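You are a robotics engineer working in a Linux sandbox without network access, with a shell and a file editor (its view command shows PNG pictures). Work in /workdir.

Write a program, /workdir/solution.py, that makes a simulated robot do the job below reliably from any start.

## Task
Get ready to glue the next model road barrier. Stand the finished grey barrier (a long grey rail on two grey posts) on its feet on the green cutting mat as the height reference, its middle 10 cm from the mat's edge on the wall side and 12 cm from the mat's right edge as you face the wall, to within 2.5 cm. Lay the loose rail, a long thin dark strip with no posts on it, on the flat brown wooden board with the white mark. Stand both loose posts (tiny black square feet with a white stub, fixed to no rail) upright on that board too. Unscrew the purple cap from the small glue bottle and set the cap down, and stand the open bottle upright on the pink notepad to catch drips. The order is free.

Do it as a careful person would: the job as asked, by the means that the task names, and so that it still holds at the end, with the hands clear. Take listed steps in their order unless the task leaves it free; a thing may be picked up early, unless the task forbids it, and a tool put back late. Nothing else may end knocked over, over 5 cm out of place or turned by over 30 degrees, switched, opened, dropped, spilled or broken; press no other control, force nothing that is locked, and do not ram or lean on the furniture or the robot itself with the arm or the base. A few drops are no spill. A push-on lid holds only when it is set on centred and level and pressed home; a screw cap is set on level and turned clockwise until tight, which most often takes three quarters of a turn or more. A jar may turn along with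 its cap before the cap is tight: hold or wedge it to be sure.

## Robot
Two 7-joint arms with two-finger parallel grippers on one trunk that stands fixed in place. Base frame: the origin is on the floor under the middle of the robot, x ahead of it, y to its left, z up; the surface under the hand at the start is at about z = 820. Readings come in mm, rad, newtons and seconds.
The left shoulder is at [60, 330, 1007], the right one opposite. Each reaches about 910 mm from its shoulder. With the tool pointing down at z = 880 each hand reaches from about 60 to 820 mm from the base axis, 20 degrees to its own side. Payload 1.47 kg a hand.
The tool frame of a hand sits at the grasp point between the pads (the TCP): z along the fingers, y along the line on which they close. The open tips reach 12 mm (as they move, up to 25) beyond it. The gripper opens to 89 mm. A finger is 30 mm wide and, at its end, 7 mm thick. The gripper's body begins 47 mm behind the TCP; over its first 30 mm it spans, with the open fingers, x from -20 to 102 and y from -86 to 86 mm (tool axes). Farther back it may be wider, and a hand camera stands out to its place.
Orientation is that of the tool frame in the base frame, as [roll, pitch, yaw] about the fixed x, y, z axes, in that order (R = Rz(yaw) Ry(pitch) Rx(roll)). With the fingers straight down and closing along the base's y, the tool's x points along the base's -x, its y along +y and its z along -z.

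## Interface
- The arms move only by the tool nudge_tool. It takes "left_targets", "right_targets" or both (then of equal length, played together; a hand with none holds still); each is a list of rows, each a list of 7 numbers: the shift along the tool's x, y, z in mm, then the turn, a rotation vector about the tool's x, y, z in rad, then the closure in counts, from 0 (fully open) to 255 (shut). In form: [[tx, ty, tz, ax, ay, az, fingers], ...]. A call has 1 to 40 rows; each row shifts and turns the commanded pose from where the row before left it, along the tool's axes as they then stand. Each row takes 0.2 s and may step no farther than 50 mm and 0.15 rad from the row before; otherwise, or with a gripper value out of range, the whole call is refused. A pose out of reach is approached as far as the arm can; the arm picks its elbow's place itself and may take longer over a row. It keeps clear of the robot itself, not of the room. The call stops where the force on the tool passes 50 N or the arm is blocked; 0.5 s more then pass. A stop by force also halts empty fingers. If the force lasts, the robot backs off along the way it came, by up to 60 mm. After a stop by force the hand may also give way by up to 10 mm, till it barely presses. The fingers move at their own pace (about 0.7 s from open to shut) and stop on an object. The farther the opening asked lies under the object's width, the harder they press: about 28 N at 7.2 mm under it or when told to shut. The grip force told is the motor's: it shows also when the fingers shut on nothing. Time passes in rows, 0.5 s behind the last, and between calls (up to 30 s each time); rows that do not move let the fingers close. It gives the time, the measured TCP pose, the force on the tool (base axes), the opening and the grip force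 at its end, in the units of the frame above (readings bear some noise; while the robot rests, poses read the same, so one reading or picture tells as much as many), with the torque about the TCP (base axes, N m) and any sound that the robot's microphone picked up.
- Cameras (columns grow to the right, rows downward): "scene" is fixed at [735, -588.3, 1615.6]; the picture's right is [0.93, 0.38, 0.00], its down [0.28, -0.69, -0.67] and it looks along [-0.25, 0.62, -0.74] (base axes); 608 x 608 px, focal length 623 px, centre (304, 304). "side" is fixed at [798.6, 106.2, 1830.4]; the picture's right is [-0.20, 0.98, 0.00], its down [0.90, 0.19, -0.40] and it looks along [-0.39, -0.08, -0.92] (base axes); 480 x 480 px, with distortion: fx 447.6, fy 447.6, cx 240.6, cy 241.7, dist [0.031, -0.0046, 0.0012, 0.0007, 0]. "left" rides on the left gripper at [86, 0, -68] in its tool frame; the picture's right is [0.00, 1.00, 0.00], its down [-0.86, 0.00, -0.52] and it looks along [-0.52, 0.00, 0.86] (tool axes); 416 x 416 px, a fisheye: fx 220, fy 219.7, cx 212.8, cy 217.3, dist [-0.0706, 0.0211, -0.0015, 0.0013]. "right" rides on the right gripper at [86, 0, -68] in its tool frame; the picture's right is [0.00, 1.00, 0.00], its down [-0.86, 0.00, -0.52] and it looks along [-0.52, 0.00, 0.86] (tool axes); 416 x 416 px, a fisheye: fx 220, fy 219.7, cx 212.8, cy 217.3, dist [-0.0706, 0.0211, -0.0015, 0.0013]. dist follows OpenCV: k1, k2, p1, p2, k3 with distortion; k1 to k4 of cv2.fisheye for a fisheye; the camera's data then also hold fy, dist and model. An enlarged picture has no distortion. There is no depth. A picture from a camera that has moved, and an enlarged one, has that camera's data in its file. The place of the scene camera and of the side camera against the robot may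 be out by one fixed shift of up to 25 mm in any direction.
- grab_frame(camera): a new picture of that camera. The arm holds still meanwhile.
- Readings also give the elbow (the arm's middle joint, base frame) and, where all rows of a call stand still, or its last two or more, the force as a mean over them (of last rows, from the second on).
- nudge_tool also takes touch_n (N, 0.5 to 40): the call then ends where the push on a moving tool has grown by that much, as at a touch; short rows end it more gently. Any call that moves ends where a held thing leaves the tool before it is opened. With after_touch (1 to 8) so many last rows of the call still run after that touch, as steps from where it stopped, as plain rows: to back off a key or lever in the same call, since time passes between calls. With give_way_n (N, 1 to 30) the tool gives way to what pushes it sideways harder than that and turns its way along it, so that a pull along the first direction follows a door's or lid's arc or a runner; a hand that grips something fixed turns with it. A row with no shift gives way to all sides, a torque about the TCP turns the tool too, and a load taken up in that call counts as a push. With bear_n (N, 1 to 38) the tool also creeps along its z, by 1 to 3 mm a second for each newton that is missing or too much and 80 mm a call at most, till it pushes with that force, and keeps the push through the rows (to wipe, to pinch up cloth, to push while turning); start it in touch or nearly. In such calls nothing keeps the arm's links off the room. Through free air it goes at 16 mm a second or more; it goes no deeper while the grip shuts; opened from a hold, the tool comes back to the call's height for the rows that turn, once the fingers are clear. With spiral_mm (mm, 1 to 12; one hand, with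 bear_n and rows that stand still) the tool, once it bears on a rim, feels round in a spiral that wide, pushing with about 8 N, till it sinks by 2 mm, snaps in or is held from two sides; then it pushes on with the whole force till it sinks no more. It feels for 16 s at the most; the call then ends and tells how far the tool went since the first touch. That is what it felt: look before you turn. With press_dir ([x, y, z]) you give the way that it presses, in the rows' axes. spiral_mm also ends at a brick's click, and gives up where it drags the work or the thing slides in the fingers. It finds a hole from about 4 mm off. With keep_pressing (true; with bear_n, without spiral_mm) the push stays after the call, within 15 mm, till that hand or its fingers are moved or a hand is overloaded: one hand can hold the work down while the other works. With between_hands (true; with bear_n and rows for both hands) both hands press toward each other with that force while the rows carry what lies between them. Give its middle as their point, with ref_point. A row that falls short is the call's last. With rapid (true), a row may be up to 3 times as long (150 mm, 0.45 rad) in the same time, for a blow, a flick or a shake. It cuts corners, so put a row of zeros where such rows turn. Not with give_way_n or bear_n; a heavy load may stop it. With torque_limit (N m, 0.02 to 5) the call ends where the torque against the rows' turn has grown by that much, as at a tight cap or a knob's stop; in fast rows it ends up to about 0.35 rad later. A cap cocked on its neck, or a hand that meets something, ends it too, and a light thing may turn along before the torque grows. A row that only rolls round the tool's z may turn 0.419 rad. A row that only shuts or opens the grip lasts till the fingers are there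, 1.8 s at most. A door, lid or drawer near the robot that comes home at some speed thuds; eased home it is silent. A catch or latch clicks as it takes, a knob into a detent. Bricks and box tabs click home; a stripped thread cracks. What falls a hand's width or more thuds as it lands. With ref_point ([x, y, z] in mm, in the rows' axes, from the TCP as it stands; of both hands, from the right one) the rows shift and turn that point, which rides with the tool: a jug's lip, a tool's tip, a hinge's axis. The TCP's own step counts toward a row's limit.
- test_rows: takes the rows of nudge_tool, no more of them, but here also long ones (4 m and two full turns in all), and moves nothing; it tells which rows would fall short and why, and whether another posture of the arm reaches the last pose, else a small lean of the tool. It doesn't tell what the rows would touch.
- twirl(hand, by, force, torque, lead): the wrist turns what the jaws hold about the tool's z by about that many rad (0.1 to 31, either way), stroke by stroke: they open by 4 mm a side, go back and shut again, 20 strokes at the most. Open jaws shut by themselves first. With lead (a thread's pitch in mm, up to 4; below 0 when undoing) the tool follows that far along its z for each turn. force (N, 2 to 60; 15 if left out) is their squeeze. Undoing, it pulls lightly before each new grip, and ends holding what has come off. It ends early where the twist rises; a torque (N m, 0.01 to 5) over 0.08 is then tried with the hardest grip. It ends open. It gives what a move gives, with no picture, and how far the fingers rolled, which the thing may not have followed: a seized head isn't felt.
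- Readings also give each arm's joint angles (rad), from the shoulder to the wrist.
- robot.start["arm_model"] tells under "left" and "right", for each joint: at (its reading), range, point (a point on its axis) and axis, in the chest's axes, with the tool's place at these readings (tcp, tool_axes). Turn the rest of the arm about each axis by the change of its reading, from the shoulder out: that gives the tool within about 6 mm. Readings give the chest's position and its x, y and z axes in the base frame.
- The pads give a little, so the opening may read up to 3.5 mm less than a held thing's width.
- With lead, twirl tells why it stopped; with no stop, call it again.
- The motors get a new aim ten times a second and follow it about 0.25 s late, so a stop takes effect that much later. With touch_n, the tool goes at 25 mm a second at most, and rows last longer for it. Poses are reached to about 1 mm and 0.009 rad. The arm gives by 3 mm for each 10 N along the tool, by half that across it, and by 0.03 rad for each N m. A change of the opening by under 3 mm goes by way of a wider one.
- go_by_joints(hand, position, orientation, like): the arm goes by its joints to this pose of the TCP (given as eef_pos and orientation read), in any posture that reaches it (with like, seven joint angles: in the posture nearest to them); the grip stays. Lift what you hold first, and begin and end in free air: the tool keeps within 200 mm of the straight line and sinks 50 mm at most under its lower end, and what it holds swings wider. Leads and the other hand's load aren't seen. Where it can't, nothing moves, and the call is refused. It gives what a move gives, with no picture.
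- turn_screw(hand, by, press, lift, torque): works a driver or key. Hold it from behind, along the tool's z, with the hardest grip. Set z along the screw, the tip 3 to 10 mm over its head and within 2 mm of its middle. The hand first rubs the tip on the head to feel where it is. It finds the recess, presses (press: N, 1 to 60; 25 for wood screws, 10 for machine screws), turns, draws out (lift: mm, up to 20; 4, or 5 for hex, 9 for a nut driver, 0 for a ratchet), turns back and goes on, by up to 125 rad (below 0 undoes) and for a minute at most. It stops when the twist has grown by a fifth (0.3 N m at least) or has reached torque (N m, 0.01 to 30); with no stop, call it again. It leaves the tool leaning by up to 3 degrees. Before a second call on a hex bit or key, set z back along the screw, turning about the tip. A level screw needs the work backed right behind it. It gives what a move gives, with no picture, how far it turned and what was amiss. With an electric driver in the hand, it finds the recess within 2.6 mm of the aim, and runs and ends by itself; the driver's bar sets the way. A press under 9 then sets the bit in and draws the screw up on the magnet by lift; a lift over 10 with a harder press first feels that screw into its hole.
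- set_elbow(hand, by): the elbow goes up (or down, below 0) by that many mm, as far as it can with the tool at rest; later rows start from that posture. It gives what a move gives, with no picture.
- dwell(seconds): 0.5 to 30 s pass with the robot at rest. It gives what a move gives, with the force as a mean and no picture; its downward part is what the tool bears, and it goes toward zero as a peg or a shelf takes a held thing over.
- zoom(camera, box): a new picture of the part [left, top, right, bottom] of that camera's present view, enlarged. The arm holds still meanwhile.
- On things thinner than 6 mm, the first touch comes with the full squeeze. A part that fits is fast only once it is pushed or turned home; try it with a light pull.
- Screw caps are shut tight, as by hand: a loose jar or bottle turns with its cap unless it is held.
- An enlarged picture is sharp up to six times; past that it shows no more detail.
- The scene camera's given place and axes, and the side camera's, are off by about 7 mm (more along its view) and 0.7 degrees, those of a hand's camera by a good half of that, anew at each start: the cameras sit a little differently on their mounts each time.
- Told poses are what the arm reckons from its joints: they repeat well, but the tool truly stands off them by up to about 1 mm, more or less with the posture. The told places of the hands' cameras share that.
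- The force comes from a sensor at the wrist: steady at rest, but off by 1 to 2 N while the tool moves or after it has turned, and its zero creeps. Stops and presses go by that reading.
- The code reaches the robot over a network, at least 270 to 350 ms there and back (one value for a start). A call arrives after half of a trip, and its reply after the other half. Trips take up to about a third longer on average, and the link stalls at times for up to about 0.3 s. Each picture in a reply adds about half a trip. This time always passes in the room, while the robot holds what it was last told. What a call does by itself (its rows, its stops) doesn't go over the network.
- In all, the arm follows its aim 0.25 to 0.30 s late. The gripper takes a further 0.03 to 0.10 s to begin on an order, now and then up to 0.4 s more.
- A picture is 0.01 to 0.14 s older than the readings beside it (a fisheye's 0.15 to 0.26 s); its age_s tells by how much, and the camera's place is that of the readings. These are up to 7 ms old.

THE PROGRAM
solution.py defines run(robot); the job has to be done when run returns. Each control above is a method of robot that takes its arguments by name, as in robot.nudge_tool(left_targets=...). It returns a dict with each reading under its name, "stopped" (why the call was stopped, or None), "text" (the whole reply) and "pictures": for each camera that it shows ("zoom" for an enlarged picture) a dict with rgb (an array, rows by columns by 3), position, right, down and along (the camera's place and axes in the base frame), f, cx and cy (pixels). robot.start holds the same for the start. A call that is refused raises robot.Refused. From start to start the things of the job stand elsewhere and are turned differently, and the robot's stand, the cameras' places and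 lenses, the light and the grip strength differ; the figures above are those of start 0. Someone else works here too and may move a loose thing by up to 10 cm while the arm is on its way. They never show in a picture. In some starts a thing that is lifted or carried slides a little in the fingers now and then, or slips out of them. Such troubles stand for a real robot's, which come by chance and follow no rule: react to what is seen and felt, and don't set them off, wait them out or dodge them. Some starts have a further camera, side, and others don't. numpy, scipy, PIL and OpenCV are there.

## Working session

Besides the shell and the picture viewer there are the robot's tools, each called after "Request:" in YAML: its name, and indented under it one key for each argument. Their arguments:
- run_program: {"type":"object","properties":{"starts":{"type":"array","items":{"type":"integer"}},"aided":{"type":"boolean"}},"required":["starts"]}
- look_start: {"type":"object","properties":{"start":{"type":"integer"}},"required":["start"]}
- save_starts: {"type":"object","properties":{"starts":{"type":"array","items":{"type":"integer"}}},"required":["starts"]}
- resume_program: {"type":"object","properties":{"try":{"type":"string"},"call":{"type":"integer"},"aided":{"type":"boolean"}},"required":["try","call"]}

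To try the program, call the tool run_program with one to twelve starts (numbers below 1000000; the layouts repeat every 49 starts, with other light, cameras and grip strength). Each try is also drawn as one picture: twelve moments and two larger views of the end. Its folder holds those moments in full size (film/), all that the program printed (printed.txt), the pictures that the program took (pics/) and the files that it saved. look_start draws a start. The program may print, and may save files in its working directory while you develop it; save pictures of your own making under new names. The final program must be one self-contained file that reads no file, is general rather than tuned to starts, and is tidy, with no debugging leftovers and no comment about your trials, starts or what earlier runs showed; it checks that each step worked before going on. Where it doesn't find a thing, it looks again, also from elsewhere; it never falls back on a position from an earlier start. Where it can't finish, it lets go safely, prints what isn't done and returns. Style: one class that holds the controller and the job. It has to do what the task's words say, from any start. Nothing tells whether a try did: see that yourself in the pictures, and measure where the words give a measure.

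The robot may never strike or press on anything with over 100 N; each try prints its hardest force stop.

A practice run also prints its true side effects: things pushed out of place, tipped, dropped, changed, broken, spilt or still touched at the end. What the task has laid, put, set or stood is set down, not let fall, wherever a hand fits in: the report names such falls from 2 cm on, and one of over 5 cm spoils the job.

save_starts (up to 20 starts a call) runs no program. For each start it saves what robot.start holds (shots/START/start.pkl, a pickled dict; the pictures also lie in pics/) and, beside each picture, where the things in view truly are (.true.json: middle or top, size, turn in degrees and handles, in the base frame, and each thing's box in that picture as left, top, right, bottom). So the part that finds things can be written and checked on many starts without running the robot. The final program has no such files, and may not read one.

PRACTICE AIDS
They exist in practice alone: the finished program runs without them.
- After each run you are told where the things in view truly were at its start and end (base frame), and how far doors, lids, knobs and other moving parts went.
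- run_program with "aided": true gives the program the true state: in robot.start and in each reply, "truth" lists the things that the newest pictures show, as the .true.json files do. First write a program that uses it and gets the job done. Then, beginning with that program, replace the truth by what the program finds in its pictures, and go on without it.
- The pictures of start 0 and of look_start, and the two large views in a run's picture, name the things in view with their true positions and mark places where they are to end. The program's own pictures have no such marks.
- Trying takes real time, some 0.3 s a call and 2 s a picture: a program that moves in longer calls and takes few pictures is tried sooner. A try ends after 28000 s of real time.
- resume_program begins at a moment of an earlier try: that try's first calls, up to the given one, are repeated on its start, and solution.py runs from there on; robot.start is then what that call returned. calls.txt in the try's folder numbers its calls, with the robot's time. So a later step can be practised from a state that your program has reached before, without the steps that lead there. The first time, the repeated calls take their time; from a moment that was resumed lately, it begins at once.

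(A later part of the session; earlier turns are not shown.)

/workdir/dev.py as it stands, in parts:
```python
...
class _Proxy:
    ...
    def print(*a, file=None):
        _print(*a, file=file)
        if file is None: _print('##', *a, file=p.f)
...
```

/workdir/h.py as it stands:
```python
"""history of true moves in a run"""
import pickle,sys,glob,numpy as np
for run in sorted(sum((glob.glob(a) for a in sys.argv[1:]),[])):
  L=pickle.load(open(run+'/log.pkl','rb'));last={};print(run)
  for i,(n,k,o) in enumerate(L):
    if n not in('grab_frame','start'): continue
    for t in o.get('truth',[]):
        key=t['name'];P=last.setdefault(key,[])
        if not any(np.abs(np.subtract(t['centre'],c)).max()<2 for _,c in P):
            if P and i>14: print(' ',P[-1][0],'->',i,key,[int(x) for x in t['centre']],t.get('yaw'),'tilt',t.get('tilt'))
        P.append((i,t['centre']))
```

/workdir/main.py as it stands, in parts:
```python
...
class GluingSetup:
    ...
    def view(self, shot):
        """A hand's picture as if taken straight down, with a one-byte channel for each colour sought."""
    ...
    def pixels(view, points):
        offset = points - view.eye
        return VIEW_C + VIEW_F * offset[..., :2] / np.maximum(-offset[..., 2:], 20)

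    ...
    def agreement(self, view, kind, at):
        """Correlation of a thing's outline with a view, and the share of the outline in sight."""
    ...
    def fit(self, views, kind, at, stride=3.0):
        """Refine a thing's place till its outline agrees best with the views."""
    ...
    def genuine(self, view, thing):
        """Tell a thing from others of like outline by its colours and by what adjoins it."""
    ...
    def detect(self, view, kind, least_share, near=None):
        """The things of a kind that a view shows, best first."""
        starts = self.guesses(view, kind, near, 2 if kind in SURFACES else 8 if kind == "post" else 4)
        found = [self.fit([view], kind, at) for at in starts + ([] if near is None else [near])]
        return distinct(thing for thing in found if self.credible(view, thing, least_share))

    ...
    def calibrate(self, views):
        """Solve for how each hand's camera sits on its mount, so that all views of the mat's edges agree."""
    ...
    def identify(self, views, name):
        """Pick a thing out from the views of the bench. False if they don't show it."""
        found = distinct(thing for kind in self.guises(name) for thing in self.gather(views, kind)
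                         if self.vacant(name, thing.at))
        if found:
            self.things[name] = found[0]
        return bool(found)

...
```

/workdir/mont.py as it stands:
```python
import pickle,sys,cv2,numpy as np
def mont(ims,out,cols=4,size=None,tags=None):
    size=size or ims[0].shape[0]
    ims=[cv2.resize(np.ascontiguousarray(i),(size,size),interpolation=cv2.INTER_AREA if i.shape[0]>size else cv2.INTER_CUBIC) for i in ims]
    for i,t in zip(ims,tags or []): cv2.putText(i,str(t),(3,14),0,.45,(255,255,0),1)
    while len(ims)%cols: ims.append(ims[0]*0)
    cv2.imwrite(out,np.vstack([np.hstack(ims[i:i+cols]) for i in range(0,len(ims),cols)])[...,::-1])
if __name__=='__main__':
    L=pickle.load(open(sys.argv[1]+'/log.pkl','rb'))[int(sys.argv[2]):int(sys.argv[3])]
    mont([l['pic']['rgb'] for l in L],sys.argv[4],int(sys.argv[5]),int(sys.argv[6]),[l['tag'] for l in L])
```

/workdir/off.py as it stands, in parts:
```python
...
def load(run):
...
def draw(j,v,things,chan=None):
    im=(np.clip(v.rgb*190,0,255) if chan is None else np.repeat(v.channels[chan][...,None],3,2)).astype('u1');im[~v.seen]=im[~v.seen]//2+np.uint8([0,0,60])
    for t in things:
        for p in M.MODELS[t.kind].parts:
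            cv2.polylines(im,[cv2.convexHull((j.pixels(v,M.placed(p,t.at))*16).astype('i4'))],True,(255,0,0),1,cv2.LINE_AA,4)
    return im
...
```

Request:
run_program:
  starts: [28,29,30,31,32,33]

```text
start 28: the program ran to its end; ended at 604 s after 252 calls; force stops 0; side effects: none; picture: runs/030_start28/film.png
truly, at the start (base frame, mm): grey model barrier middle [456.0, -142.0, 829.0], turned -90.0 degrees; cutting mat middle [765.0, 0.0, 821.0], turned -90.0 degrees; barrier rail middle [430.0, 280.0, 852.0], turned -90.0 degrees; diorama base board middle [540.0, 50.0, 824.0], turned -90.0 degrees; super glue bottle middle [530.0, -160.0, 862.0], turned -90.0 degrees; sticky notes middle [544.0, -355.0, 825.0], turned 175.0 degrees; barrier post middle [415.0, 105.0, 829.0], turned -125.0 degrees; barrier post middle [460.0, -4.0, 829.0], turned 4.0 degrees; super glue cap middle [530.0, -160.0, 892.0], turned -90.0 degrees; sanding block middle [430.0, 280.0, 835.0], turned 0.0 degrees; pigment dish middle [650.0, -290.0, 826.0], turned -90.0 degrees; brown paint dish middle [740.0, -290.0, 826.0], turned -90.0 degrees
truly, at the end (base frame, mm): grey model barrier middle [475.0, -48.0, 828.0], turned -69.0 degrees; cutting mat middle [765.0, 0.0, 821.0], turned -90.0 degrees; barrier rail middle [514.0, 53.0, 831.0], turned -89.0 degrees; diorama base board middle [540.0, 50.0, 824.0], turned -90.0 degrees; super glue bottle middle [545.0, -353.0, 872.0], turned -89.0 degrees; sticky notes middle [544.0, -355.0, 825.0], turned 175.0 degrees; barrier post middle [561.0, 131.0, 838.0], turned -119.0 degrees; barrier post middle [455.0, -5.0, 829.0], turned 10.0 degrees; sanding block middle [430.0, 280.0, 835.0],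 turned 0.0 degrees; rusty model barrier middle [650.0, 460.0, 829.0], turned -90.0 degrees; primer spray button middle [680.0, -585.0, 972.0], slid to -0.0 (shut 0.0, open 3.0); pigment dish middle [650.0, -290.0, 826.0], turned -90.0 degrees; scouring sponge middle [680.0, -480.0, 836.0]; super glue cap middle [419.0, -94.0, 836.0], turned -110.0 degrees; primer can middle [680.0, -585.0, 891.0], turned -90.0 degrees; black pigment brush middle [730.0, -395.0, 825.0], turned 0.0 degrees
truly, parts that move: primer spray button slides from 0 (shut) to 3 (open) mm: -0 at the start, -0 to -0 on the way, -0 at the end; height gauge head slides from 0 (shut) to 95 (open) mm: 60 at the start, 60 to 60 on the way, 60 at the end
Trouble: stopped in row 2 (right hand): the held thing left the tool; the commanded pose is now the measured one
Trouble: the fingers met something on their way to the fallen barrier
Trouble: no hand can take the first post to its place
Trouble: no hand can take the first post to its place
Trouble: the fingers met something on their way to the fallen barrier
Trouble: the barrier is not where it was
Trouble: no hand can take the first post to its place
Trouble: no hand can take the first post to its place
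Trouble: the barrier is not where it was
Trouble: the barrier is not where it was
Trouble: no hand can take the first post to its place
Trouble: no hand can take the first post to its place
Trouble: the barrier is not where it was
Trouble: the barrier is not where it was
Trouble: no hand can take the first post to its place
Trouble: no hand can take the first post to its place
Not seen in its place: barrier, first post

start 29: the program ran to its end; ended at 880 s after 390 calls; force stops 0; side effects: rail was pushed out of place; picture: runs/030_start29/film.png
truly, at the start (base frame, mm): grey model barrier middle [305.0, -253.0, 829.0], turned -90.0 degrees; cutting mat middle [715.0, 50.0, 821.0], turned -90.0 degrees; barrier rail middle [380.0, 330.0, 852.0], turned -90.0 degrees; diorama base board middle [490.0, 100.0, 824.0], turned -90.0 degrees; super glue bottle middle [480.0, -110.0, 862.0], turned -90.0 degrees; sticky notes middle [379.0, -202.0, 825.0], turned 119.0 degrees; barrier post middle [406.0, 85.0, 829.0], turned 101.0 degrees; barrier post middle [398.0, -37.0, 829.0], turned 60.0 degrees; super glue cap middle [480.0, -110.0, 892.0], turned -90.0 degrees; sanding block middle [380.0, 330.0, 835.0], turned 0.0 degrees; glued barrier rail middle [690.0, 109.0, 836.0], turned -106.0 degrees; glued barrier post middle [680.0, 42.0, 832.0], turned -100.0 degrees
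truly, at the end (base frame, mm): grey model barrier middle [305.0, -253.0, 829.0], turned -90.0 degrees; cutting mat middle [715.0, 50.0, 821.0], turned -90.0 degrees; barrier rail middle [461.0, 98.0, 831.0], turned -90.0 degrees; diorama base board middle [490.0, 100.0, 824.0], turned -90.0 degrees; super glue bottle middle [378.0, -201.0, 872.0], turned -100.0 degrees; sticky notes middle [379.0, -202.0, 825.0], turned 119.0 degrees; barrier post middle [511.0, 20.0, 838.0], turned 60.0 degrees; barrier post middle [513.0, 179.0, 838.0], turned 60.0 degrees; sanding block middle [380.0, 330.0, 835.0], turned 0.0 degrees; primer spray button middle [630.0, -535.0, 972.0], slid to -0.0 (shut 0.0, open 3.0); primer can middle [630.0, -535.0, 891.0], turned -90.0 degrees; rusty model barrier middle [600.0, 510.0, 829.0], turned -90.0 degrees; scouring sponge middle [630.0, -430.0, 836.0]; pigment dish middle [600.0, -240.0, 826.0], turned -90.0 degrees; super glue cap middle [369.0, -94.0, 836.0], turned -174.0 degrees; black pigment brush middle [680.0, -345.0, 825.0], turned 0.0 degrees
truly, parts that move: primer spray button slides from 0 (shut) to 3 (open) mm: -0 at the start, -0 to -0 on the way, -0 at the end; height gauge head slides from 0 (shut) to 95 (open) mm: 60 at the start, 60 to 60 on the way, 60 at the end
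Trouble: the barrier is nowhere to be seen
Trouble: the barrier is nowhere to be seen
Trouble: the barrier is nowhere to be seen
Trouble: the barrier is nowhere to be seen
Trouble: the barrier is nowhere to be seen
Trouble: the barrier is nowhere to be seen
Trouble: the barrier is nowhere to be seen
Not seen in its place: barrier

start 30: the program ran to its end; ended at 567 s after 273 calls; force stops 0; side effects: none; picture: runs/030_start30/film.png
truly, at the start (base frame, mm): grey model barrier middle [378.0, -11.0, 829.0], turned -90.0 degrees; cutting mat middle [765.0, 50.0, 821.0], turned -90.0 degrees; barrier rail middle [430.0, 330.0, 852.0], turned -90.0 degrees; diorama base board middle [541.0, 60.0, 824.0], turned -86.0 degrees; super glue bottle middle [530.0, -110.0, 862.0], turned -90.0 degrees; sticky notes middle [439.0, -451.0, 825.0], turned -46.0 degrees; barrier post middle [396.0, 151.0, 829.0], turned -48.0 degrees; barrier post middle [450.0, 86.0, 829.0], turned -20.0 degrees; super glue cap middle [530.0, -110.0, 892.0], turned -90.0 degrees; pigment dish middle [650.0, -240.0, 826.0], turned -90.0 degrees; sanding block middle [430.0, 330.0, 835.0], turned 0.0 degrees
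truly, at the end (base frame, mm): grey model barrier middle [816.0, -57.0, 832.0], turned -150.0 degrees; cutting mat middle [765.0, 50.0, 821.0], turned -90.0 degrees; barrier rail middle [430.0, 330.0, 852.0], turned -90.0 degrees; diorama base board middle [541.0, 60.0, 824.0], turned -86.0 degrees; super glue bottle middle [439.0, -451.0, 872.0], turned -98.0 degrees; sticky notes middle [439.0, -451.0, 825.0], turned -46.0 degrees; barrier post middle [556.0, 141.0, 838.0], turned -28.0 degrees; barrier post middle [516.0, 138.0, 838.0], turned -27.0 degrees; sanding block middle [430.0, 330.0, 835.0], turned 0.0 degrees; primer spray button middle [680.0, -535.0, 972.0], slid to -0.0 (shut 0.0, open 3.0); rusty model barrier middle [650.0, 510.0, 829.0], turned -90.0 degrees; primer can middle [680.0, -535.0, 891.0], turned -90.0 degrees; scouring sponge middle [680.0, -430.0, 836.0]; super glue cap middle [451.0, -96.0, 836.0], turned 165.0 degrees; pigment dish middle [650.0, -240.0, 826.0], turned -90.0 degrees; pencil middle [740.0, 315.0, 824.0], turned 2.0 degrees
truly, parts that move: primer spray button slides from 0 (shut) to 3 (open) mm: -0 at the start, -0 to -0 on the way, -0 at the end; height gauge head slides from 0 (shut) to 95 (open) mm: 60 at the start, 60 to 60 on the way, 60 at the end
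Trouble: the barrier slipped out of the fingers
Trouble: stopped in row 8 (right hand): the held thing left the tool; the commanded pose is now the measured one
Trouble: no hand can take the rail to its place
Trouble: no hand can take the rail to its place
Trouble: no hand can take the rail to its place
Trouble: no hand can take the rail to its place
Trouble: no hand can take the rail to its place
Trouble: no hand can take the rail to its place
Trouble: no hand can take the rail to its place
Trouble: no hand can take the rail to its place
Not seen in its place: rail

start 31: the program ran to its end; ended at 405 s after 186 calls; force stops 0; side effects: none; picture: runs/030_start31/film.png
truly, at the start (base frame, mm): grey model barrier middle [458.0, -157.0, 829.0], turned -90.0 degrees; cutting mat middle [765.0, 50.0, 821.0], turned -90.0 degrees; barrier rail middle [430.0, 330.0, 852.0], turned -90.0 degrees; diorama base board middle [540.0, 100.0, 824.0], turned -90.0 degrees; super glue bottle middle [530.0, -110.0, 862.0], turned -90.0 degrees; sticky notes middle [533.0, -399.0, 825.0], turned 35.0 degrees; barrier post middle [385.0, 132.0, 829.0], turned 130.0 degrees; barrier post middle [460.0, 52.0, 829.0], turned 78.0 degrees; super glue cap middle [530.0, -110.0, 892.0], turned -90.0 degrees; sanding block middle [430.0, 330.0, 835.0], turned 0.0 degrees; pigment dish middle [650.0, -240.0, 826.0], turned -90.0 degrees
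truly, at the end (base frame, mm): grey model barrier middle [816.0, -58.0, 832.0], turned -150.0 degrees; cutting mat middle [765.0, 50.0, 821.0], turned -90.0 degrees; barrier rail middle [513.0, 103.0, 831.0], turned -90.0 degrees; diorama base board middle [540.0, 100.0, 824.0], turned -90.0 degrees; super glue bottle middle [535.0, -399.0, 872.0], turned -94.0 degrees; sticky notes middle [533.0, -399.0, 825.0], turned 35.0 degrees; barrier post middle [558.0, 181.0, 838.0], turned 151.0 degrees; barrier post middle [563.0, 19.0, 838.0], turned 61.0 degrees; sanding block middle [430.0, 330.0, 835.0], turned 0.0 degrees; primer spray button middle [680.0, -535.0, 972.0], slid to -0.0 (shut 0.0, open 3.0); rusty model barrier middle [650.0, 510.0, 829.0], turned -90.0 degrees; primer can middle [680.0, -535.0, 891.0], turned -90.0 degrees; scouring sponge middle [680.0, -430.0, 836.0]; pigment dish middle [650.0, -240.0, 826.0], turned -90.0 degrees; super glue cap middle [452.0, -63.0, 836.0], turned -165.0 degrees; pencil middle [740.0, 315.0, 824.0], turned 2.0 degrees
truly, parts that move: primer spray button slides from 0 (shut) to 3 (open) mm: -0 at the start, -0 to -0 on the way, -0 at the end
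Trouble: the second post is not where it was
Everything is in its place.

start 32: the program ran to its end; ended at 388 s after 178 calls; force stops 0; side effects: none; picture: runs/030_start32/film.png
truly, at the start (base frame, mm): grey model barrier middle [373.0, -107.0, 829.0], turned -90.0 degrees; cutting mat middle [715.0, 50.0, 821.0], turned -90.0 degrees; barrier rail middle [380.0, 330.0, 852.0], turned -90.0 degrees; diorama base board middle [471.0, 48.0, 824.0], turned 93.0 degrees; super glue bottle middle [480.0, -110.0, 862.0], turned -90.0 degrees; sticky notes middle [471.0, -471.0, 825.0], turned 121.0 degrees; barrier post middle [312.0, 94.0, 829.0], turned -80.0 degrees; barrier post middle [374.0, 75.0, 829.0], turned -154.0 degrees; super glue cap middle [480.0, -110.0, 892.0], turned -90.0 degrees; sanding block middle [380.0, 330.0, 835.0], turned 0.0 degrees; glued barrier rail middle [690.0, 109.0, 836.0], turned -106.0 degrees; glued barrier post middle [680.0, 42.0, 832.0], turned -100.0 degrees; pigment dish middle [600.0, -240.0, 826.0], turned -90.0 degrees; glued barrier post middle [716.0, 176.0, 832.0], turned -106.0 degrees
truly, at the end (base frame, mm): grey model barrier middle [763.0, -54.0, 832.0], turned -150.0 degrees; cutting mat middle [715.0, 50.0, 821.0], turned -90.0 degrees; barrier rail middle [442.0, 47.0, 831.0], turned -87.0 degrees; diorama base board middle [471.0, 48.0, 824.0], turned 93.0 degrees; super glue bottle middle [475.0, -470.0, 872.0], turned -99.0 degrees; sticky notes middle [471.0, -471.0, 825.0], turned 121.0 degrees; barrier post middle [497.0, -31.0, 838.0], turned -59.0 degrees; barrier post middle [486.0, 128.0, 838.0], turned -146.0 degrees; sanding block middle [380.0, 330.0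, 835.0], turned 0.0 degrees; primer spray button middle [630.0, -535.0, 972.0], slid to -0.0 (shut 0.0, open 3.0); primer can middle [630.0, -535.0, 891.0], turned -90.0 degrees; rusty model barrier middle [600.0, 510.0, 829.0], turned -90.0 degrees; scouring sponge middle [630.0, -430.0, 836.0]; pigment dish middle [600.0, -240.0, 826.0], turned -90.0 degrees; black pigment brush middle [680.0, -345.0, 825.0], turned 0.0 degrees; pencil middle [690.0, 315.0, 824.0], turned 2.0 degrees
truly, parts that move: primer spray button slides from 0 (shut) to 3 (open) mm: -0 at the start, -0 to -0 on the way, -0 at the end; height gauge head slides from 0 (shut) to 95 (open) mm: 60 at the start, 60 to 60 on the way, 60 at the end
Everything is in its place.

start 33: the program ran to its end; ended at 414 s after 184 calls; force stops 0; side effects: none; picture: runs/030_start33/film.png
truly, at the start (base frame, mm): grey model barrier middle [369.0, -323.0, 829.0], turned -90.0 degrees; cutting mat middle [765.0, -50.0, 821.0], turned -90.0 degrees; barrier rail middle [430.0, 230.0, 852.0], turned -90.0 degrees; diorama base board middle [541.0, 36.0, 824.0], turned -100.0 degrees; super glue bottle middle [530.0, -210.0, 862.0], turned -90.0 degrees; sticky notes middle [420.0, -504.0, 825.0], turned -63.0 degrees; barrier post middle [411.0, -2.0, 829.0], turned -62.0 degrees; barrier post middle [360.0, -103.0, 829.0], turned -156.0 degrees; super glue cap middle [530.0, -210.0, 892.0], turned -90.0 degrees; sanding block middle [430.0, 230.0, 835.0], turned 0.0 degrees; pigment dish middle [650.0, -340.0, 826.0], turned -90.0 degrees
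truly, at the end (base frame, mm): grey model barrier middle [818.0, -155.0, 832.0], turned -130.0 degrees; cutting mat middle [765.0, -50.0, 821.0], turned -90.0 degrees; barrier rail middle [512.0, 41.0, 831.0], turned -100.0 degrees; diorama base board middle [541.0, 36.0, 824.0], turned -100.0 degrees; super glue bottle middle [421.0, -504.0, 872.0], turned -103.0 degrees; sticky notes middle [420.0, -504.0, 825.0], turned -63.0 degrees; barrier post middle [547.0, -46.0, 838.0], turned -70.0 degrees; barrier post middle [572.0, 111.0, 838.0], turned -162.0 degrees; sanding block middle [430.0, 230.0, 835.0], turned 0.0 degrees; rusty model barrier middle [650.0, 410.0, 829.0], turned -90.0 degrees; super glue cap middle [481.0, -142.0, 836.0], turned -171.0 degrees; pigment dish middle [650.0, -340.0, 826.0], turned -90.0 degrees; scouring sponge middle [680.0, -530.0, 836.0]; primer can middle [680.0, -635.0, 891.0], turned -90.0 degrees; red paint brush middle [730.0, -410.0, 825.0], turned 0.0 degrees; brown paint dish middle [740.0, -340.0, 826.0], turned -90.0 degrees
truly, parts that move: primer spray button slides from 0 (shut) to 3 (open) mm: -0 at the start, -0 to -0 on the way, -0 at the end; height gauge head slides from 0 (shut) to 95 (open) mm: 60 at the start, 60 to 60 on the way, 60 at the end
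Everything is in its place.
```

```bash
cd /workdir && cat main.py dev.py > solution.py
```

```text
(no output)
```

Request:
run_program:
  starts: [28,29,30]
  aided: true

```text
start 28: the program ran to its end; ended at 394 s after 184 calls; force stops 0; side effects: none; picture: runs/031_start28/film.png
truly, at the start (base frame, mm): grey model barrier middle [456.0, -142.0, 829.0], turned -90.0 degrees; cutting mat middle [765.0, 0.0, 821.0], turned -90.0 degrees; barrier rail middle [430.0, 280.0, 852.0], turned -90.0 degrees; diorama base board middle [540.0, 50.0, 824.0], turned -90.0 degrees; super glue bottle middle [530.0, -160.0, 862.0], turned -90.0 degrees; sticky notes middle [544.0, -355.0, 825.0], turned 175.0 degrees; barrier post middle [415.0, 105.0, 829.0], turned -125.0 degrees; barrier post middle [460.0, -4.0, 829.0], turned 4.0 degrees; super glue cap middle [530.0, -160.0, 892.0], turned -90.0 degrees; sanding block middle [430.0, 280.0, 835.0], turned 0.0 degrees; pigment dish middle [650.0, -290.0, 826.0], turned -90.0 degrees; brown paint dish middle [740.0, -290.0, 826.0], turned -90.0 degrees
truly, at the end (base frame, mm): grey model barrier middle [817.0, -104.0, 832.0], turned -10.0 degrees; cutting mat middle [765.0, 0.0, 821.0], turned -90.0 degrees; barrier rail middle [514.0, 53.0, 831.0], turned -89.0 degrees; diorama base board middle [540.0, 50.0, 824.0], turned -90.0 degrees; super glue bottle middle [546.0, -353.0, 872.0], turned -103.0 degrees; sticky notes middle [544.0, -355.0, 825.0], turned 175.0 degrees; barrier post middle [561.0, 129.0, 838.0], turned -120.0 degrees; barrier post middle [559.0, -32.0, 838.0], turned 29.0 degrees; sanding block middle [430.0, 280.0, 835.0], turned 0.0 degrees; rusty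 model barrier middle [650.0, 460.0, 829.0], turned -90.0 degrees; primer spray button middle [680.0, -585.0, 972.0], slid to -0.0 (shut 0.0, open 3.0); pigment dish middle [650.0, -290.0, 826.0], turned -90.0 degrees; super glue cap middle [453.0, -111.0, 836.0], turned -110.0 degrees; scouring sponge middle [680.0, -480.0, 836.0]; primer can middle [680.0, -585.0, 891.0], turned -90.0 degrees; black pigment brush middle [730.0, -395.0, 825.0], turned 0.0 degrees
truly, parts that move: primer spray button slides from 0 (shut) to 3 (open) mm: -0 at the start, -0 to -0 on the way, -0 at the end; height gauge head slides from 0 (shut) to 95 (open) mm: 60 at the start, 60 to 60 on the way, 60 at the end
Trouble: the second post is not where it was
Everything is in its place.

start 29: the program ran to its end; ended at 480 s after 211 calls; force stops 0; side effects: rail was pushed out of place; picture: runs/031_start29/film.png
truly, at the start (base frame, mm): grey model barrier middle [305.0, -253.0, 829.0], turned -90.0 degrees; cutting mat middle [715.0, 50.0, 821.0], turned -90.0 degrees; barrier rail middle [380.0, 330.0, 852.0], turned -90.0 degrees; diorama base board middle [490.0, 100.0, 824.0], turned -90.0 degrees; super glue bottle middle [480.0, -110.0, 862.0], turned -90.0 degrees; sticky notes middle [379.0, -202.0, 825.0], turned 119.0 degrees; barrier post middle [406.0, 85.0, 829.0], turned 101.0 degrees; barrier post middle [398.0, -37.0, 829.0], turned 60.0 degrees; super glue cap middle [480.0, -110.0, 892.0], turned -90.0 degrees; sanding block middle [380.0, 330.0, 835.0], turned 0.0 degrees; glued barrier rail middle [690.0, 109.0, 836.0], turned -106.0 degrees; glued barrier post middle [680.0, 42.0, 832.0], turned -100.0 degrees
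truly, at the end (base frame, mm): grey model barrier middle [305.0, -253.0, 829.0], turned -90.0 degrees; cutting mat middle [715.0, 50.0, 821.0], turned -90.0 degrees; barrier rail middle [463.0, 99.0, 831.0], turned -90.0 degrees; diorama base board middle [490.0, 100.0, 824.0], turned -90.0 degrees; super glue bottle middle [379.0, -202.0, 872.0], turned -100.0 degrees; sticky notes middle [379.0, -202.0, 825.0], turned 119.0 degrees; barrier post middle [510.0, 180.0, 838.0], turned 90.0 degrees; barrier post middle [514.0, 18.0, 838.0], turned 60.0 degrees; sanding block middle [380.0, 330.0, 835.0], turned 0.0 degrees; primer spray button middle [630.0, -535.0, 972.0], slid to -0.0 (shut 0.0, open 3.0); primer can middle [630.0, -535.0, 891.0], turned -90.0 degrees; rusty model barrier middle [600.0, 510.0, 829.0], turned -90.0 degrees; scouring sponge middle [630.0, -430.0, 836.0]; pigment dish middle [600.0, -240.0, 826.0], turned -90.0 degrees; super glue cap middle [369.0, -94.0, 836.0], turned -174.0 degrees; pencil middle [690.0, 315.0, 824.0], turned 2.0 degrees
truly, parts that move: primer spray button slides from 0 (shut) to 3 (open) mm: -0 at the start, -0 to -0 on the way, -0 at the end; height gauge head slides from 0 (shut) to 95 (open) mm: 60 at the start, 60 to 60 on the way, 60 at the end
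Trouble: the fingers missed the post
Everything is in its place.

start 30: the program ran to its end; ended at 494 s after 230 calls; force stops 0; side effects: none; picture: runs/031_start30/film.png
truly, at the start (base frame, mm): grey model barrier middle [378.0, -11.0, 829.0], turned -90.0 degrees; cutting mat middle [765.0, 50.0, 821.0], turned -90.0 degrees; barrier rail middle [430.0, 330.0, 852.0], turned -90.0 degrees; diorama base board middle [541.0, 60.0, 824.0], turned -86.0 degrees; super glue bottle middle [530.0, -110.0, 862.0], turned -90.0 degrees; sticky notes middle [439.0, -451.0, 825.0], turned -46.0 degrees; barrier post middle [396.0, 151.0, 829.0], turned -48.0 degrees; barrier post middle [450.0, 86.0, 829.0], turned -20.0 degrees; super glue cap middle [530.0, -110.0, 892.0], turned -90.0 degrees; pigment dish middle [650.0, -240.0, 826.0], turned -90.0 degrees; sanding block middle [430.0, 330.0, 835.0], turned 0.0 degrees
truly, at the end (base frame, mm): grey model barrier middle [815.0, -54.0, 832.0], turned -149.0 degrees; cutting mat middle [765.0, 50.0, 821.0], turned -90.0 degrees; barrier rail middle [570.0, 62.0, 831.0], turned -87.0 degrees; diorama base board middle [541.0, 60.0, 824.0], turned -86.0 degrees; super glue bottle middle [440.0, -451.0, 872.0], turned -106.0 degrees; sticky notes middle [439.0, -451.0, 825.0], turned -46.0 degrees; barrier post middle [517.0, 137.0, 838.0], turned -26.0 degrees; barrier post middle [525.0, -22.0, 838.0], turned -31.0 degrees; sanding block middle [430.0, 330.0, 835.0], turned 0.0 degrees; primer spray button middle [680.0, -535.0, 972.0], slid to -0.0 (shut 0.0, open 3.0); rusty model barrier middle [650.0, 510.0, 829.0], turned -90.0 degrees; primer can middle [680.0, -535.0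, 891.0], turned -90.0 degrees; scouring sponge middle [680.0, -430.0, 836.0]; pigment dish middle [650.0, -240.0, 826.0], turned -90.0 degrees; super glue cap middle [434.0, -47.0, 836.0], turned -165.0 degrees; pencil middle [740.0, 315.0, 824.0], turned 2.0 degrees
truly, parts that move: primer spray button slides from 0 (shut) to 3 (open) mm: -0 at the start, -0 to -0 on the way, -0 at the end; height gauge head slides from 0 (shut) to 95 (open) mm: 60 at the start, 60 to 60 on the way, 60 at the end
Trouble: the board is not where it was
Trouble: stopped in row 8 (left hand): the held thing left the tool; the commanded pose is now the measured one
Trouble: stopped in row 1 (left hand): the held thing left the tool; the commanded pose is now the measured one
Everything is in its place.
```

```bash
cd /workdir && head -60 runs/031_start29/trace.txt | cut -c1-170; python3 h.py runs/031_start29; ls runs/030_start29/pics | head -30
```

```text
1 6  park<look_round r 25  [399.9, -399.9, 1030.1, -0.1, 9.9] F [-3.5, -0.6, 1.3] w 88.8 0.1  
2 9  look_round<survey l 13  [480.0, 149.6, 1019.9, -90.0, 10.0] F [0.8, -1.0, 1.3] w 88.8 0.1  
3  grab_frame left look_round<survey
4 13  look_round<survey l 10  [619.6, 120.7, 1020.3, -19.9, 15.1] F [0.2, -1.9, 0.9] w 88.8 0.1  
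5  grab_frame left look_round<survey
6 16  look_round<survey l 7  [419.8, 239.7, 1020.0, 9.9, 10.4] F [0.7, -0.9, 1.5] w 88.8 0.0  
7  grab_frame left look_round<survey
8 18  park<look_round l 5  [398.8, 400.0, 1030.3, 0.1, 10.1] F [0.1, -1.3, 1.3] w 88.8 0.0  
9 21  look_round<survey r 12  [460.5, -189.3, 1019.9, 89.8, 10.0] F [-2.1, -0.4, 1.3] w 88.8 0.0  
10  grab_frame right look_round<survey
11 25  look_round<survey r 11  [680.2, -129.5, 1019.4, 10.0, 14.9] F [-3.5, -0.8, 1.6] w 88.8 0.0  
12  grab_frame right look_round<survey
13 28  look_round<survey r 10  [419.8, -359.7, 1020.0, -10.1, 10.1] F [-3.3, -0.8, 1.3] w 88.8 0.1  
14  grab_frame right look_round<survey
15 54  park<look_round r 2  [400.1, -399.1, 1029.4, 0.0, 10.2] F [-3.7, -0.6, 1.5] w 88.8 0.0  
16 57  look_round<survey l 10  [329.1, 59.4, 1000.2, -45.1, 10.2] F [0.6, -0.4, 1.0] w 88.8 0.1  
17  grab_frame left look_round<survey
18 61  look_round<survey l 11  [519.1, 400.8, 1020.4, 20.3, 9.8] F [0.4, -1.0, 1.3] w 88.8 0.0  
19  grab_frame left look_round<survey
20 63  park<look_round l 4  [398.2, 399.7, 1030.6, -0.3, 10.3] F [0.3, -0.3, 1.7] w 88.8 0.1  
21 65  look_round<survey r 7  [329.9, -169.0, 999.7, 44.9, 9.8] F [-3.1, -0.3, 1.7] w 88.8 0.1  
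22  grab_frame right look_round<survey
23 68  look_round<survey r 7  [520.4, -299.7, 999.7, -0.2, 10.0] F [-3.3, -0.7, 1.7] w 88.8 0.0  
24  grab_frame right look_round<survey
25 71  look_round<survey r 7  [379.6, -499.7, 1019.1, -30.1, 10.1] F [-3.6, -0.5, 1.4] w 88.8 0.0  
26  grab_frame right look_round<survey
27 89 barrier park<fly r 4  [399.8, -399.2, 1029.5, 0.2, 10.0] F [-3.3, -0.5, 1.4] w 88.8 0.0  
28 93 barrier fly<hover l 14  [658.8, 73.7, 960.3, -22.9, 15.0] F [0.6, -1.1, 1.1] w 88.8 0.1  
29 barrier grab_frame left glance<find
30 95 barrier rise<look_round l 2  [659.1, 73.3, 1000.1, -22.9, 14.9] F [0.5, -1.1, 0.8] w 88.8 0.1  
31 97 barrier look_round<find l 9  [479.0, 150.0, 1020.3, -90.1, 10.0] F [0.9, -1.0, 0.7] w 88.8 0.0  
32 barrier grab_frame left look_round<find
33 101 barrier look_round<find l 10  [619.9, 119.4, 1020.8, -19.7, 15.3] F [1.0, -1.1, 1.2] w 88.8 0.1  
34 barrier grab_frame left look_round<find
35 104 barrier look_round<find l 7  [419.2, 239.5, 1019.6, 10.2, 10.3] F [0.5, -0.8, 1.2] w 88.8 0.0  
36 barrier grab_frame left look_round<find
37 106 barrier park<look_round l 5  [398.2, 400.0, 1029.7, 0.3, 10.2] F [0.0, -0.7, 1.1] w 88.8 0.1  
38 109 barrier look_round<find r 12  [459.5, -189.2, 1019.0, 89.9, 10.0] F [-2.2, -0.1, 0.7] w 88.8 0.0  
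39 barrier grab_frame right look_round<find
40 113 barrier look_round<find r 11  [680.4, -128.8, 1019.8, 10.2, 15.0] F [-3.4, -0.2, 1.5] w 88.8 0.0  
41 barrier grab_frame right look_round<find
42 116 barrier look_round<find r 10  [419.0, -359.6, 1019.3, -9.9, 10.2] F [-3.1, -0.7, 1.2] w 88.8 0.0  
43 barrier grab_frame right look_round<find
44 126 barrier fly<take_hold r 19  [691.1, 111.7, 889.5, 74.4, 45.0] F [-2.0, -0.6, 1.5] w 88.8 0.1  
45 barrier grab_frame right glance<take_hold
46 128 barrier close_on<take_hold r 1  [689.4, 109.9, 889.0, 73.9, 44.9] F [-2.1, -0.1, 1.5] w 88.8 0.1  
47 130 barrier grip<close_on r 2  [689.5, 110.0, 889.1, 73.9, 44.9] F [-2.1, -0.3, 1.5] w 19.5 0.0  
48 133 barrier close_on<take_hold r 9 T [689.2, 109.9, 844.7, 73.9, 44.9] F [-0.1, 0.0, 0.2] w 19.5 0.0  
49 135 barrier grip<close_on r 2  [689.1, 110.0, 844.5, 73.9, 44.9] F [0.0, -0.2, 0.4] w 3.3 21.3  
50 137 barrier carry<deliver r 6  [688.7, 109.6, 885.4, 73.9, 44.9] F [-0.2, -0.2, -0.1] w 3.3 21.6  
51 140 barrier carry<deliver r 11  [747.5, -28.4, 863.9, 73.0, 45.0] F [0.2, 0.0, -0.6] w 3.3 21.4  
52 141 barrier carry<deliver r 2  [756.2, -50.1, 864.0, 70.0, 45.0] F [-0.3, 0.2, -0.2] w 3.3 20.9  
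53 barrier grab_frame right glance<put_in_place
54 148 barrier feel_down<set_down r 29 T [756.9, -49.9, 844.2, 70.0, 45.0] F [-0.2, 0.0, 1.1] w 3.3 21.5 stopped in row 25 (right hand): touch 
55 149 barrier feel_down<set_down r 9 T [757.2, -50.2, 844.1, 70.1, 45.0] F [0.1, 0.1, 1.1] w 3.3 21.2 stopped in row 4 (right hand): touch 
56 151 barrier grip<set_down r 2  [756.6, -50.4, 843.7, 70.0, 45.0] F [0.0, 0.3, -0.1] w 20.1 0.0  
57 152 barrier set_down<put_in_place r 3  [756.7, -51.1, 878.9, 70.0, 44.9] F [0.0, 0.1, -0.3] w 20.1 0.1  
58 156 barrier fly<hover r 10  [707.2, -76.0, 960.1, 21.4, 15.1] F [-1.2, -0.1, -0.1] w 88.8 0.1  
59 barrier grab_frame right glance<find
60 161 cap fly<hover r 11  [425.8, -138.8, 959.9, 27.8, 15.3] F [-1.4, -0.1, -0.3] w 88.8 0.0  
runs/031_start29
  45 -> 45 blue model barrier [915, 190, 829] -90.0 tilt 0
  45 -> 53 glued barrier rail [756, -51, 856] -110.0 tilt 90
  45 -> 53 glued barrier post [741, -117, 852] -104.0 tilt 0
  53 -> 53 glued barrier post [787, 13, 852] -110.0 tilt 0
  53 -> 59 glued barrier rail [757, -51, 836] -110.0 tilt 90
  53 -> 59 glued barrier post [742, -117, 832] -104.0 tilt 0
  59 -> 59 glued barrier post [788, 13, 832] -110.0 tilt 0
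  64 -> 98 super glue cap [369, -94, 836] -174.0 tilt 0
  100 -> 108 super glue bottle [379, -202, 892] -100.0 tilt 0
  108 -> 115 super glue bottle [379, -202, 872] -100.0 tilt 0
  131 -> 139 barrier rail [462, 98, 851] -90.0 tilt 0
  139 -> 146 barrier rail [463, 99, 830] -90.0 tilt 0
  149 -> 159 barrier post [394, 156, 829] 101.0 tilt 0
  161 -> 170 barrier post [510, 180, 858] 90.0 tilt 0
  170 -> 176 barrier post [510, 180, 838] 90.0 tilt 0
  193 -> 193 barrier post [513, 19, 859] 60.0 tilt 0
  199 -> 199 barrier post [514, 18, 838] 60.0 tilt 0
000_left.json
000_left.png
000_right.json
000_right.png
000_scene.json
000_scene.png
000_side.json
000_side.png
004_left.json
004_left.png
007_left.json
007_left.png
009_left.json
009_left.png
013_right.json
013_right.png
016_right.json
016_right.png
018_right.json
018_right.png
022_left.json
022_left.png
025_left.json
025_left.png
028_right.json
028_right.png
031_right.json
031_right.png
033_right.json
033_right.png
```

View /workdir/runs/031_start29/film.png

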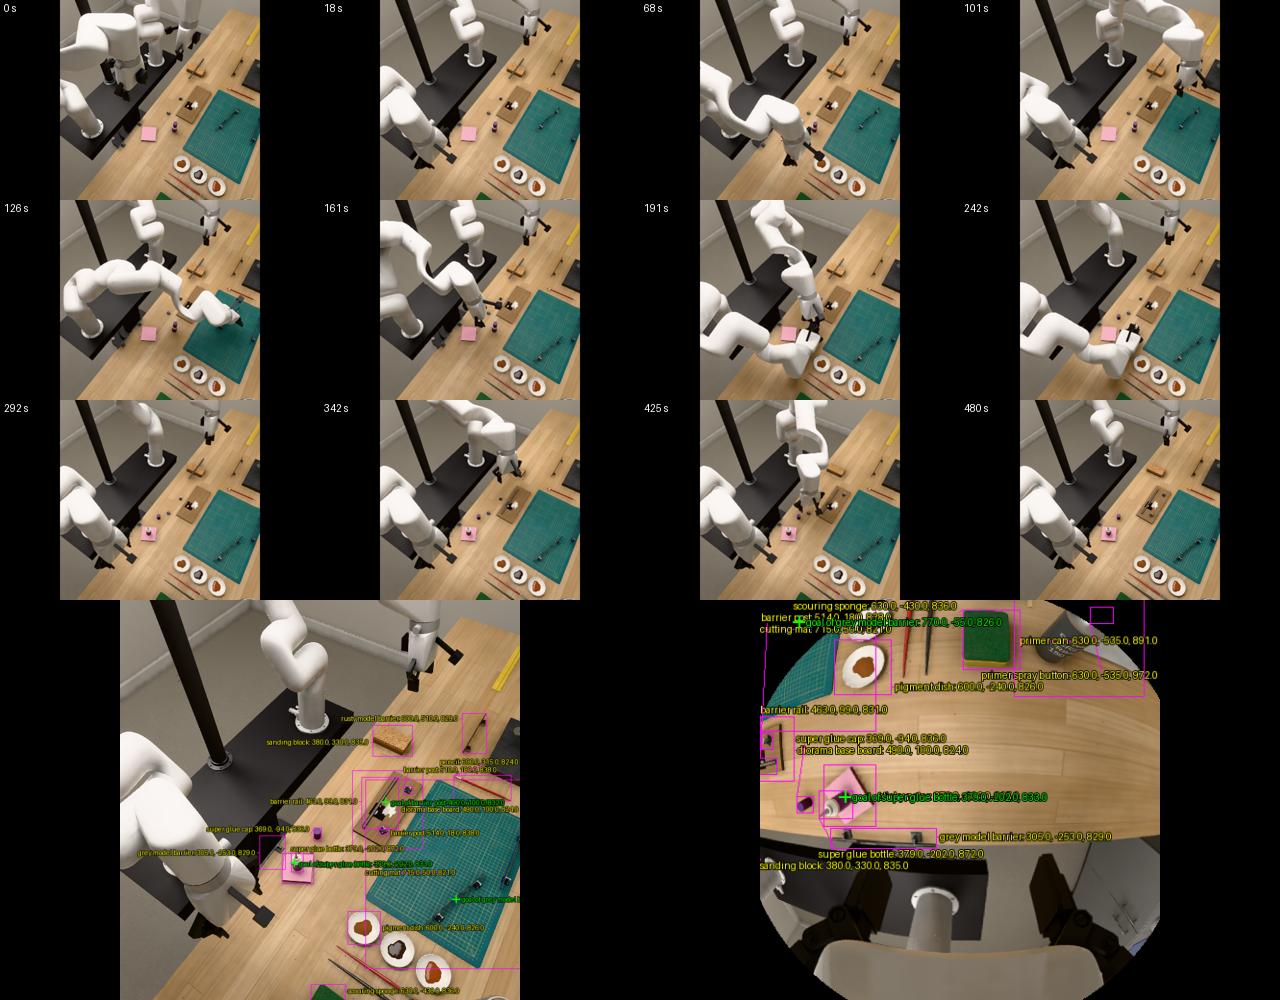

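```bash
cd /workdir && cat > t1.py <<'E'
from off import *
run=sys.argv[1]
j,shots,L=load(run)
shots=[s for s in shots if s.n<=26]
j.calibrate([j.view(s) for s in shots]);views=[j.view(s) for s in shots]
for n in M.SURFACES: j.identify(views,n)
ims=[];tags=[]
for at0 in ([305,-253,820,90],[305,-253,820,-90],[697,107,823,74],[697,107,823,-106]):
  for s,v in zip(shots,views):
    if j.agreement(v,'barrier',np.array(at0,float))[1]<.4: continue
    f=j.fit([v],'barrier',at0)
    print(s.n,at0,f.at,round(f.score,2),round(f.share,2),j.genuine(v,f),[ (t.at,round(t.score,2)) for t in j.detect(v,'barrier',.7)])
    if at0[3] in(-90,-106):
      u,w=j.pixels(v,f.at[:3]).astype(int);R=130;u,w=np.clip([u,w],R,740-R);c=np.s_[w-R:w+R,u-R//2:u+R//2]
      ims+=[np.hstack([draw(j,v,[])[c],draw(j,v,[f],'grey')[c]])];tags+=[str(s.n)]
mont(ims,'my/a.png',4,400,tags)
E
python3 t1.py runs/031_start29
```

```text
0 [305, -253, 820, 90] [ 304.6 -249.1  820.    90.2] 0.46 1.0 True []
0 [305, -253, 820, 90] [ 303.  -252.8  820.    90. ] 0.35 1.0 True [(array([ 304. , -252.6,  820. ,  270.2]), np.float64(0.85))]
5 [305, -253, 820, 90] [ 307.  -249.7  820.    88.5] 0.26 0.53 True []
10 [305, -253, 820, 90] [ 306.  -253.5  820.    90.4] 0.33 0.59 True []
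14 [305, -253, 820, 90] [ 305.5 -252.4  820.    89.9] 0.3 0.61 True []
17 [305, -253, 820, 90] [ 303.9 -250.8  820.    89.3] 0.37 0.58 True []
22 [305, -253, 820, 90] [ 305.5 -251.9  820.    90. ] 0.4 0.82 True []
24 [305, -253, 820, 90] [ 305.9 -252.9  820.    89.7] 0.32 0.67 True []
0 [305, -253, 820, -90] [ 305.4 -247.8  820.   -89.9] 0.72 1.0 True []
0 [305, -253, 820, -90] [ 304.  -252.4  820.   -90. ] 0.86 1.0 True [(array([ 304. , -252.6,  820. ,  270.2]), np.float64(0.85))]
5 [305, -253, 820, -90] [ 305.8 -249.7  820.   -89.2] 0.26 0.5 True []
10 [305, -253, 820, -90] [ 301.9 -252.6  820.   -92. ] 0.45 0.61 True []
14 [305, -253, 820, -90] [ 303.4 -252.8  820.   -89.1] 0.41 0.61 True []
17 [305, -253, 820, -90] [ 298.8 -250.7  820.   -94.3] 0.46 0.61 True []
22 [305, -253, 820, -90] [ 303.9 -251.9  820.   -90.3] 0.51 0.85 True []
24 [305, -253, 820, -90] [ 306.5 -253.1  820.   -90.2] 0.34 0.64 True []
0 [697, 107, 823, 74] [691.9 111.8 823.   75. ] 0.31 1.0 False []
3 [697, 107, 823, 74] [691.6 112.2 823.   73.3] 0.31 1.0 False []
5 [697, 107, 823, 74] [696.3 110.  823.   74. ] 0.41 1.0 True []
7 [697, 107, 823, 74] [694.7 108.6 823.   73.9] 0.33 0.95 False []
12 [697, 107, 823, 74] [696.8 110.3 823.   75.6] 0.27 1.0 True [(array([696.8, 108.9, 823. , 254.4]), np.float64(0.86))]
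19 [697, 107, 823, 74] [691.  106.3 823.   73. ] 0.33 0.83 False []
0 [697, 107, 823, -106] [ 696.3  110.1  823.  -105.9] 0.3 1.0 False []
3 [697, 107, 823, -106] [ 701.7  109.9  823.  -103.9] 0.28 1.0 True []
5 [697, 107, 823, -106] [ 697.3  109.3  823.  -105.7] 0.82 1.0 True []
7 [697, 107, 823, -106] [ 707.6  104.   823.  -106.7] 0.21 0.92 True []
12 [697, 107, 823, -106] [ 696.8  108.9  823.  -105.6] 0.86 1.0 True [(array([696.8, 108.9, 823. , 254.4]), np.float64(0.86))]
19 [697, 107, 823, -106] [ 700.5  102.4  823.  -107.4] 0.28 0.8 True []
```

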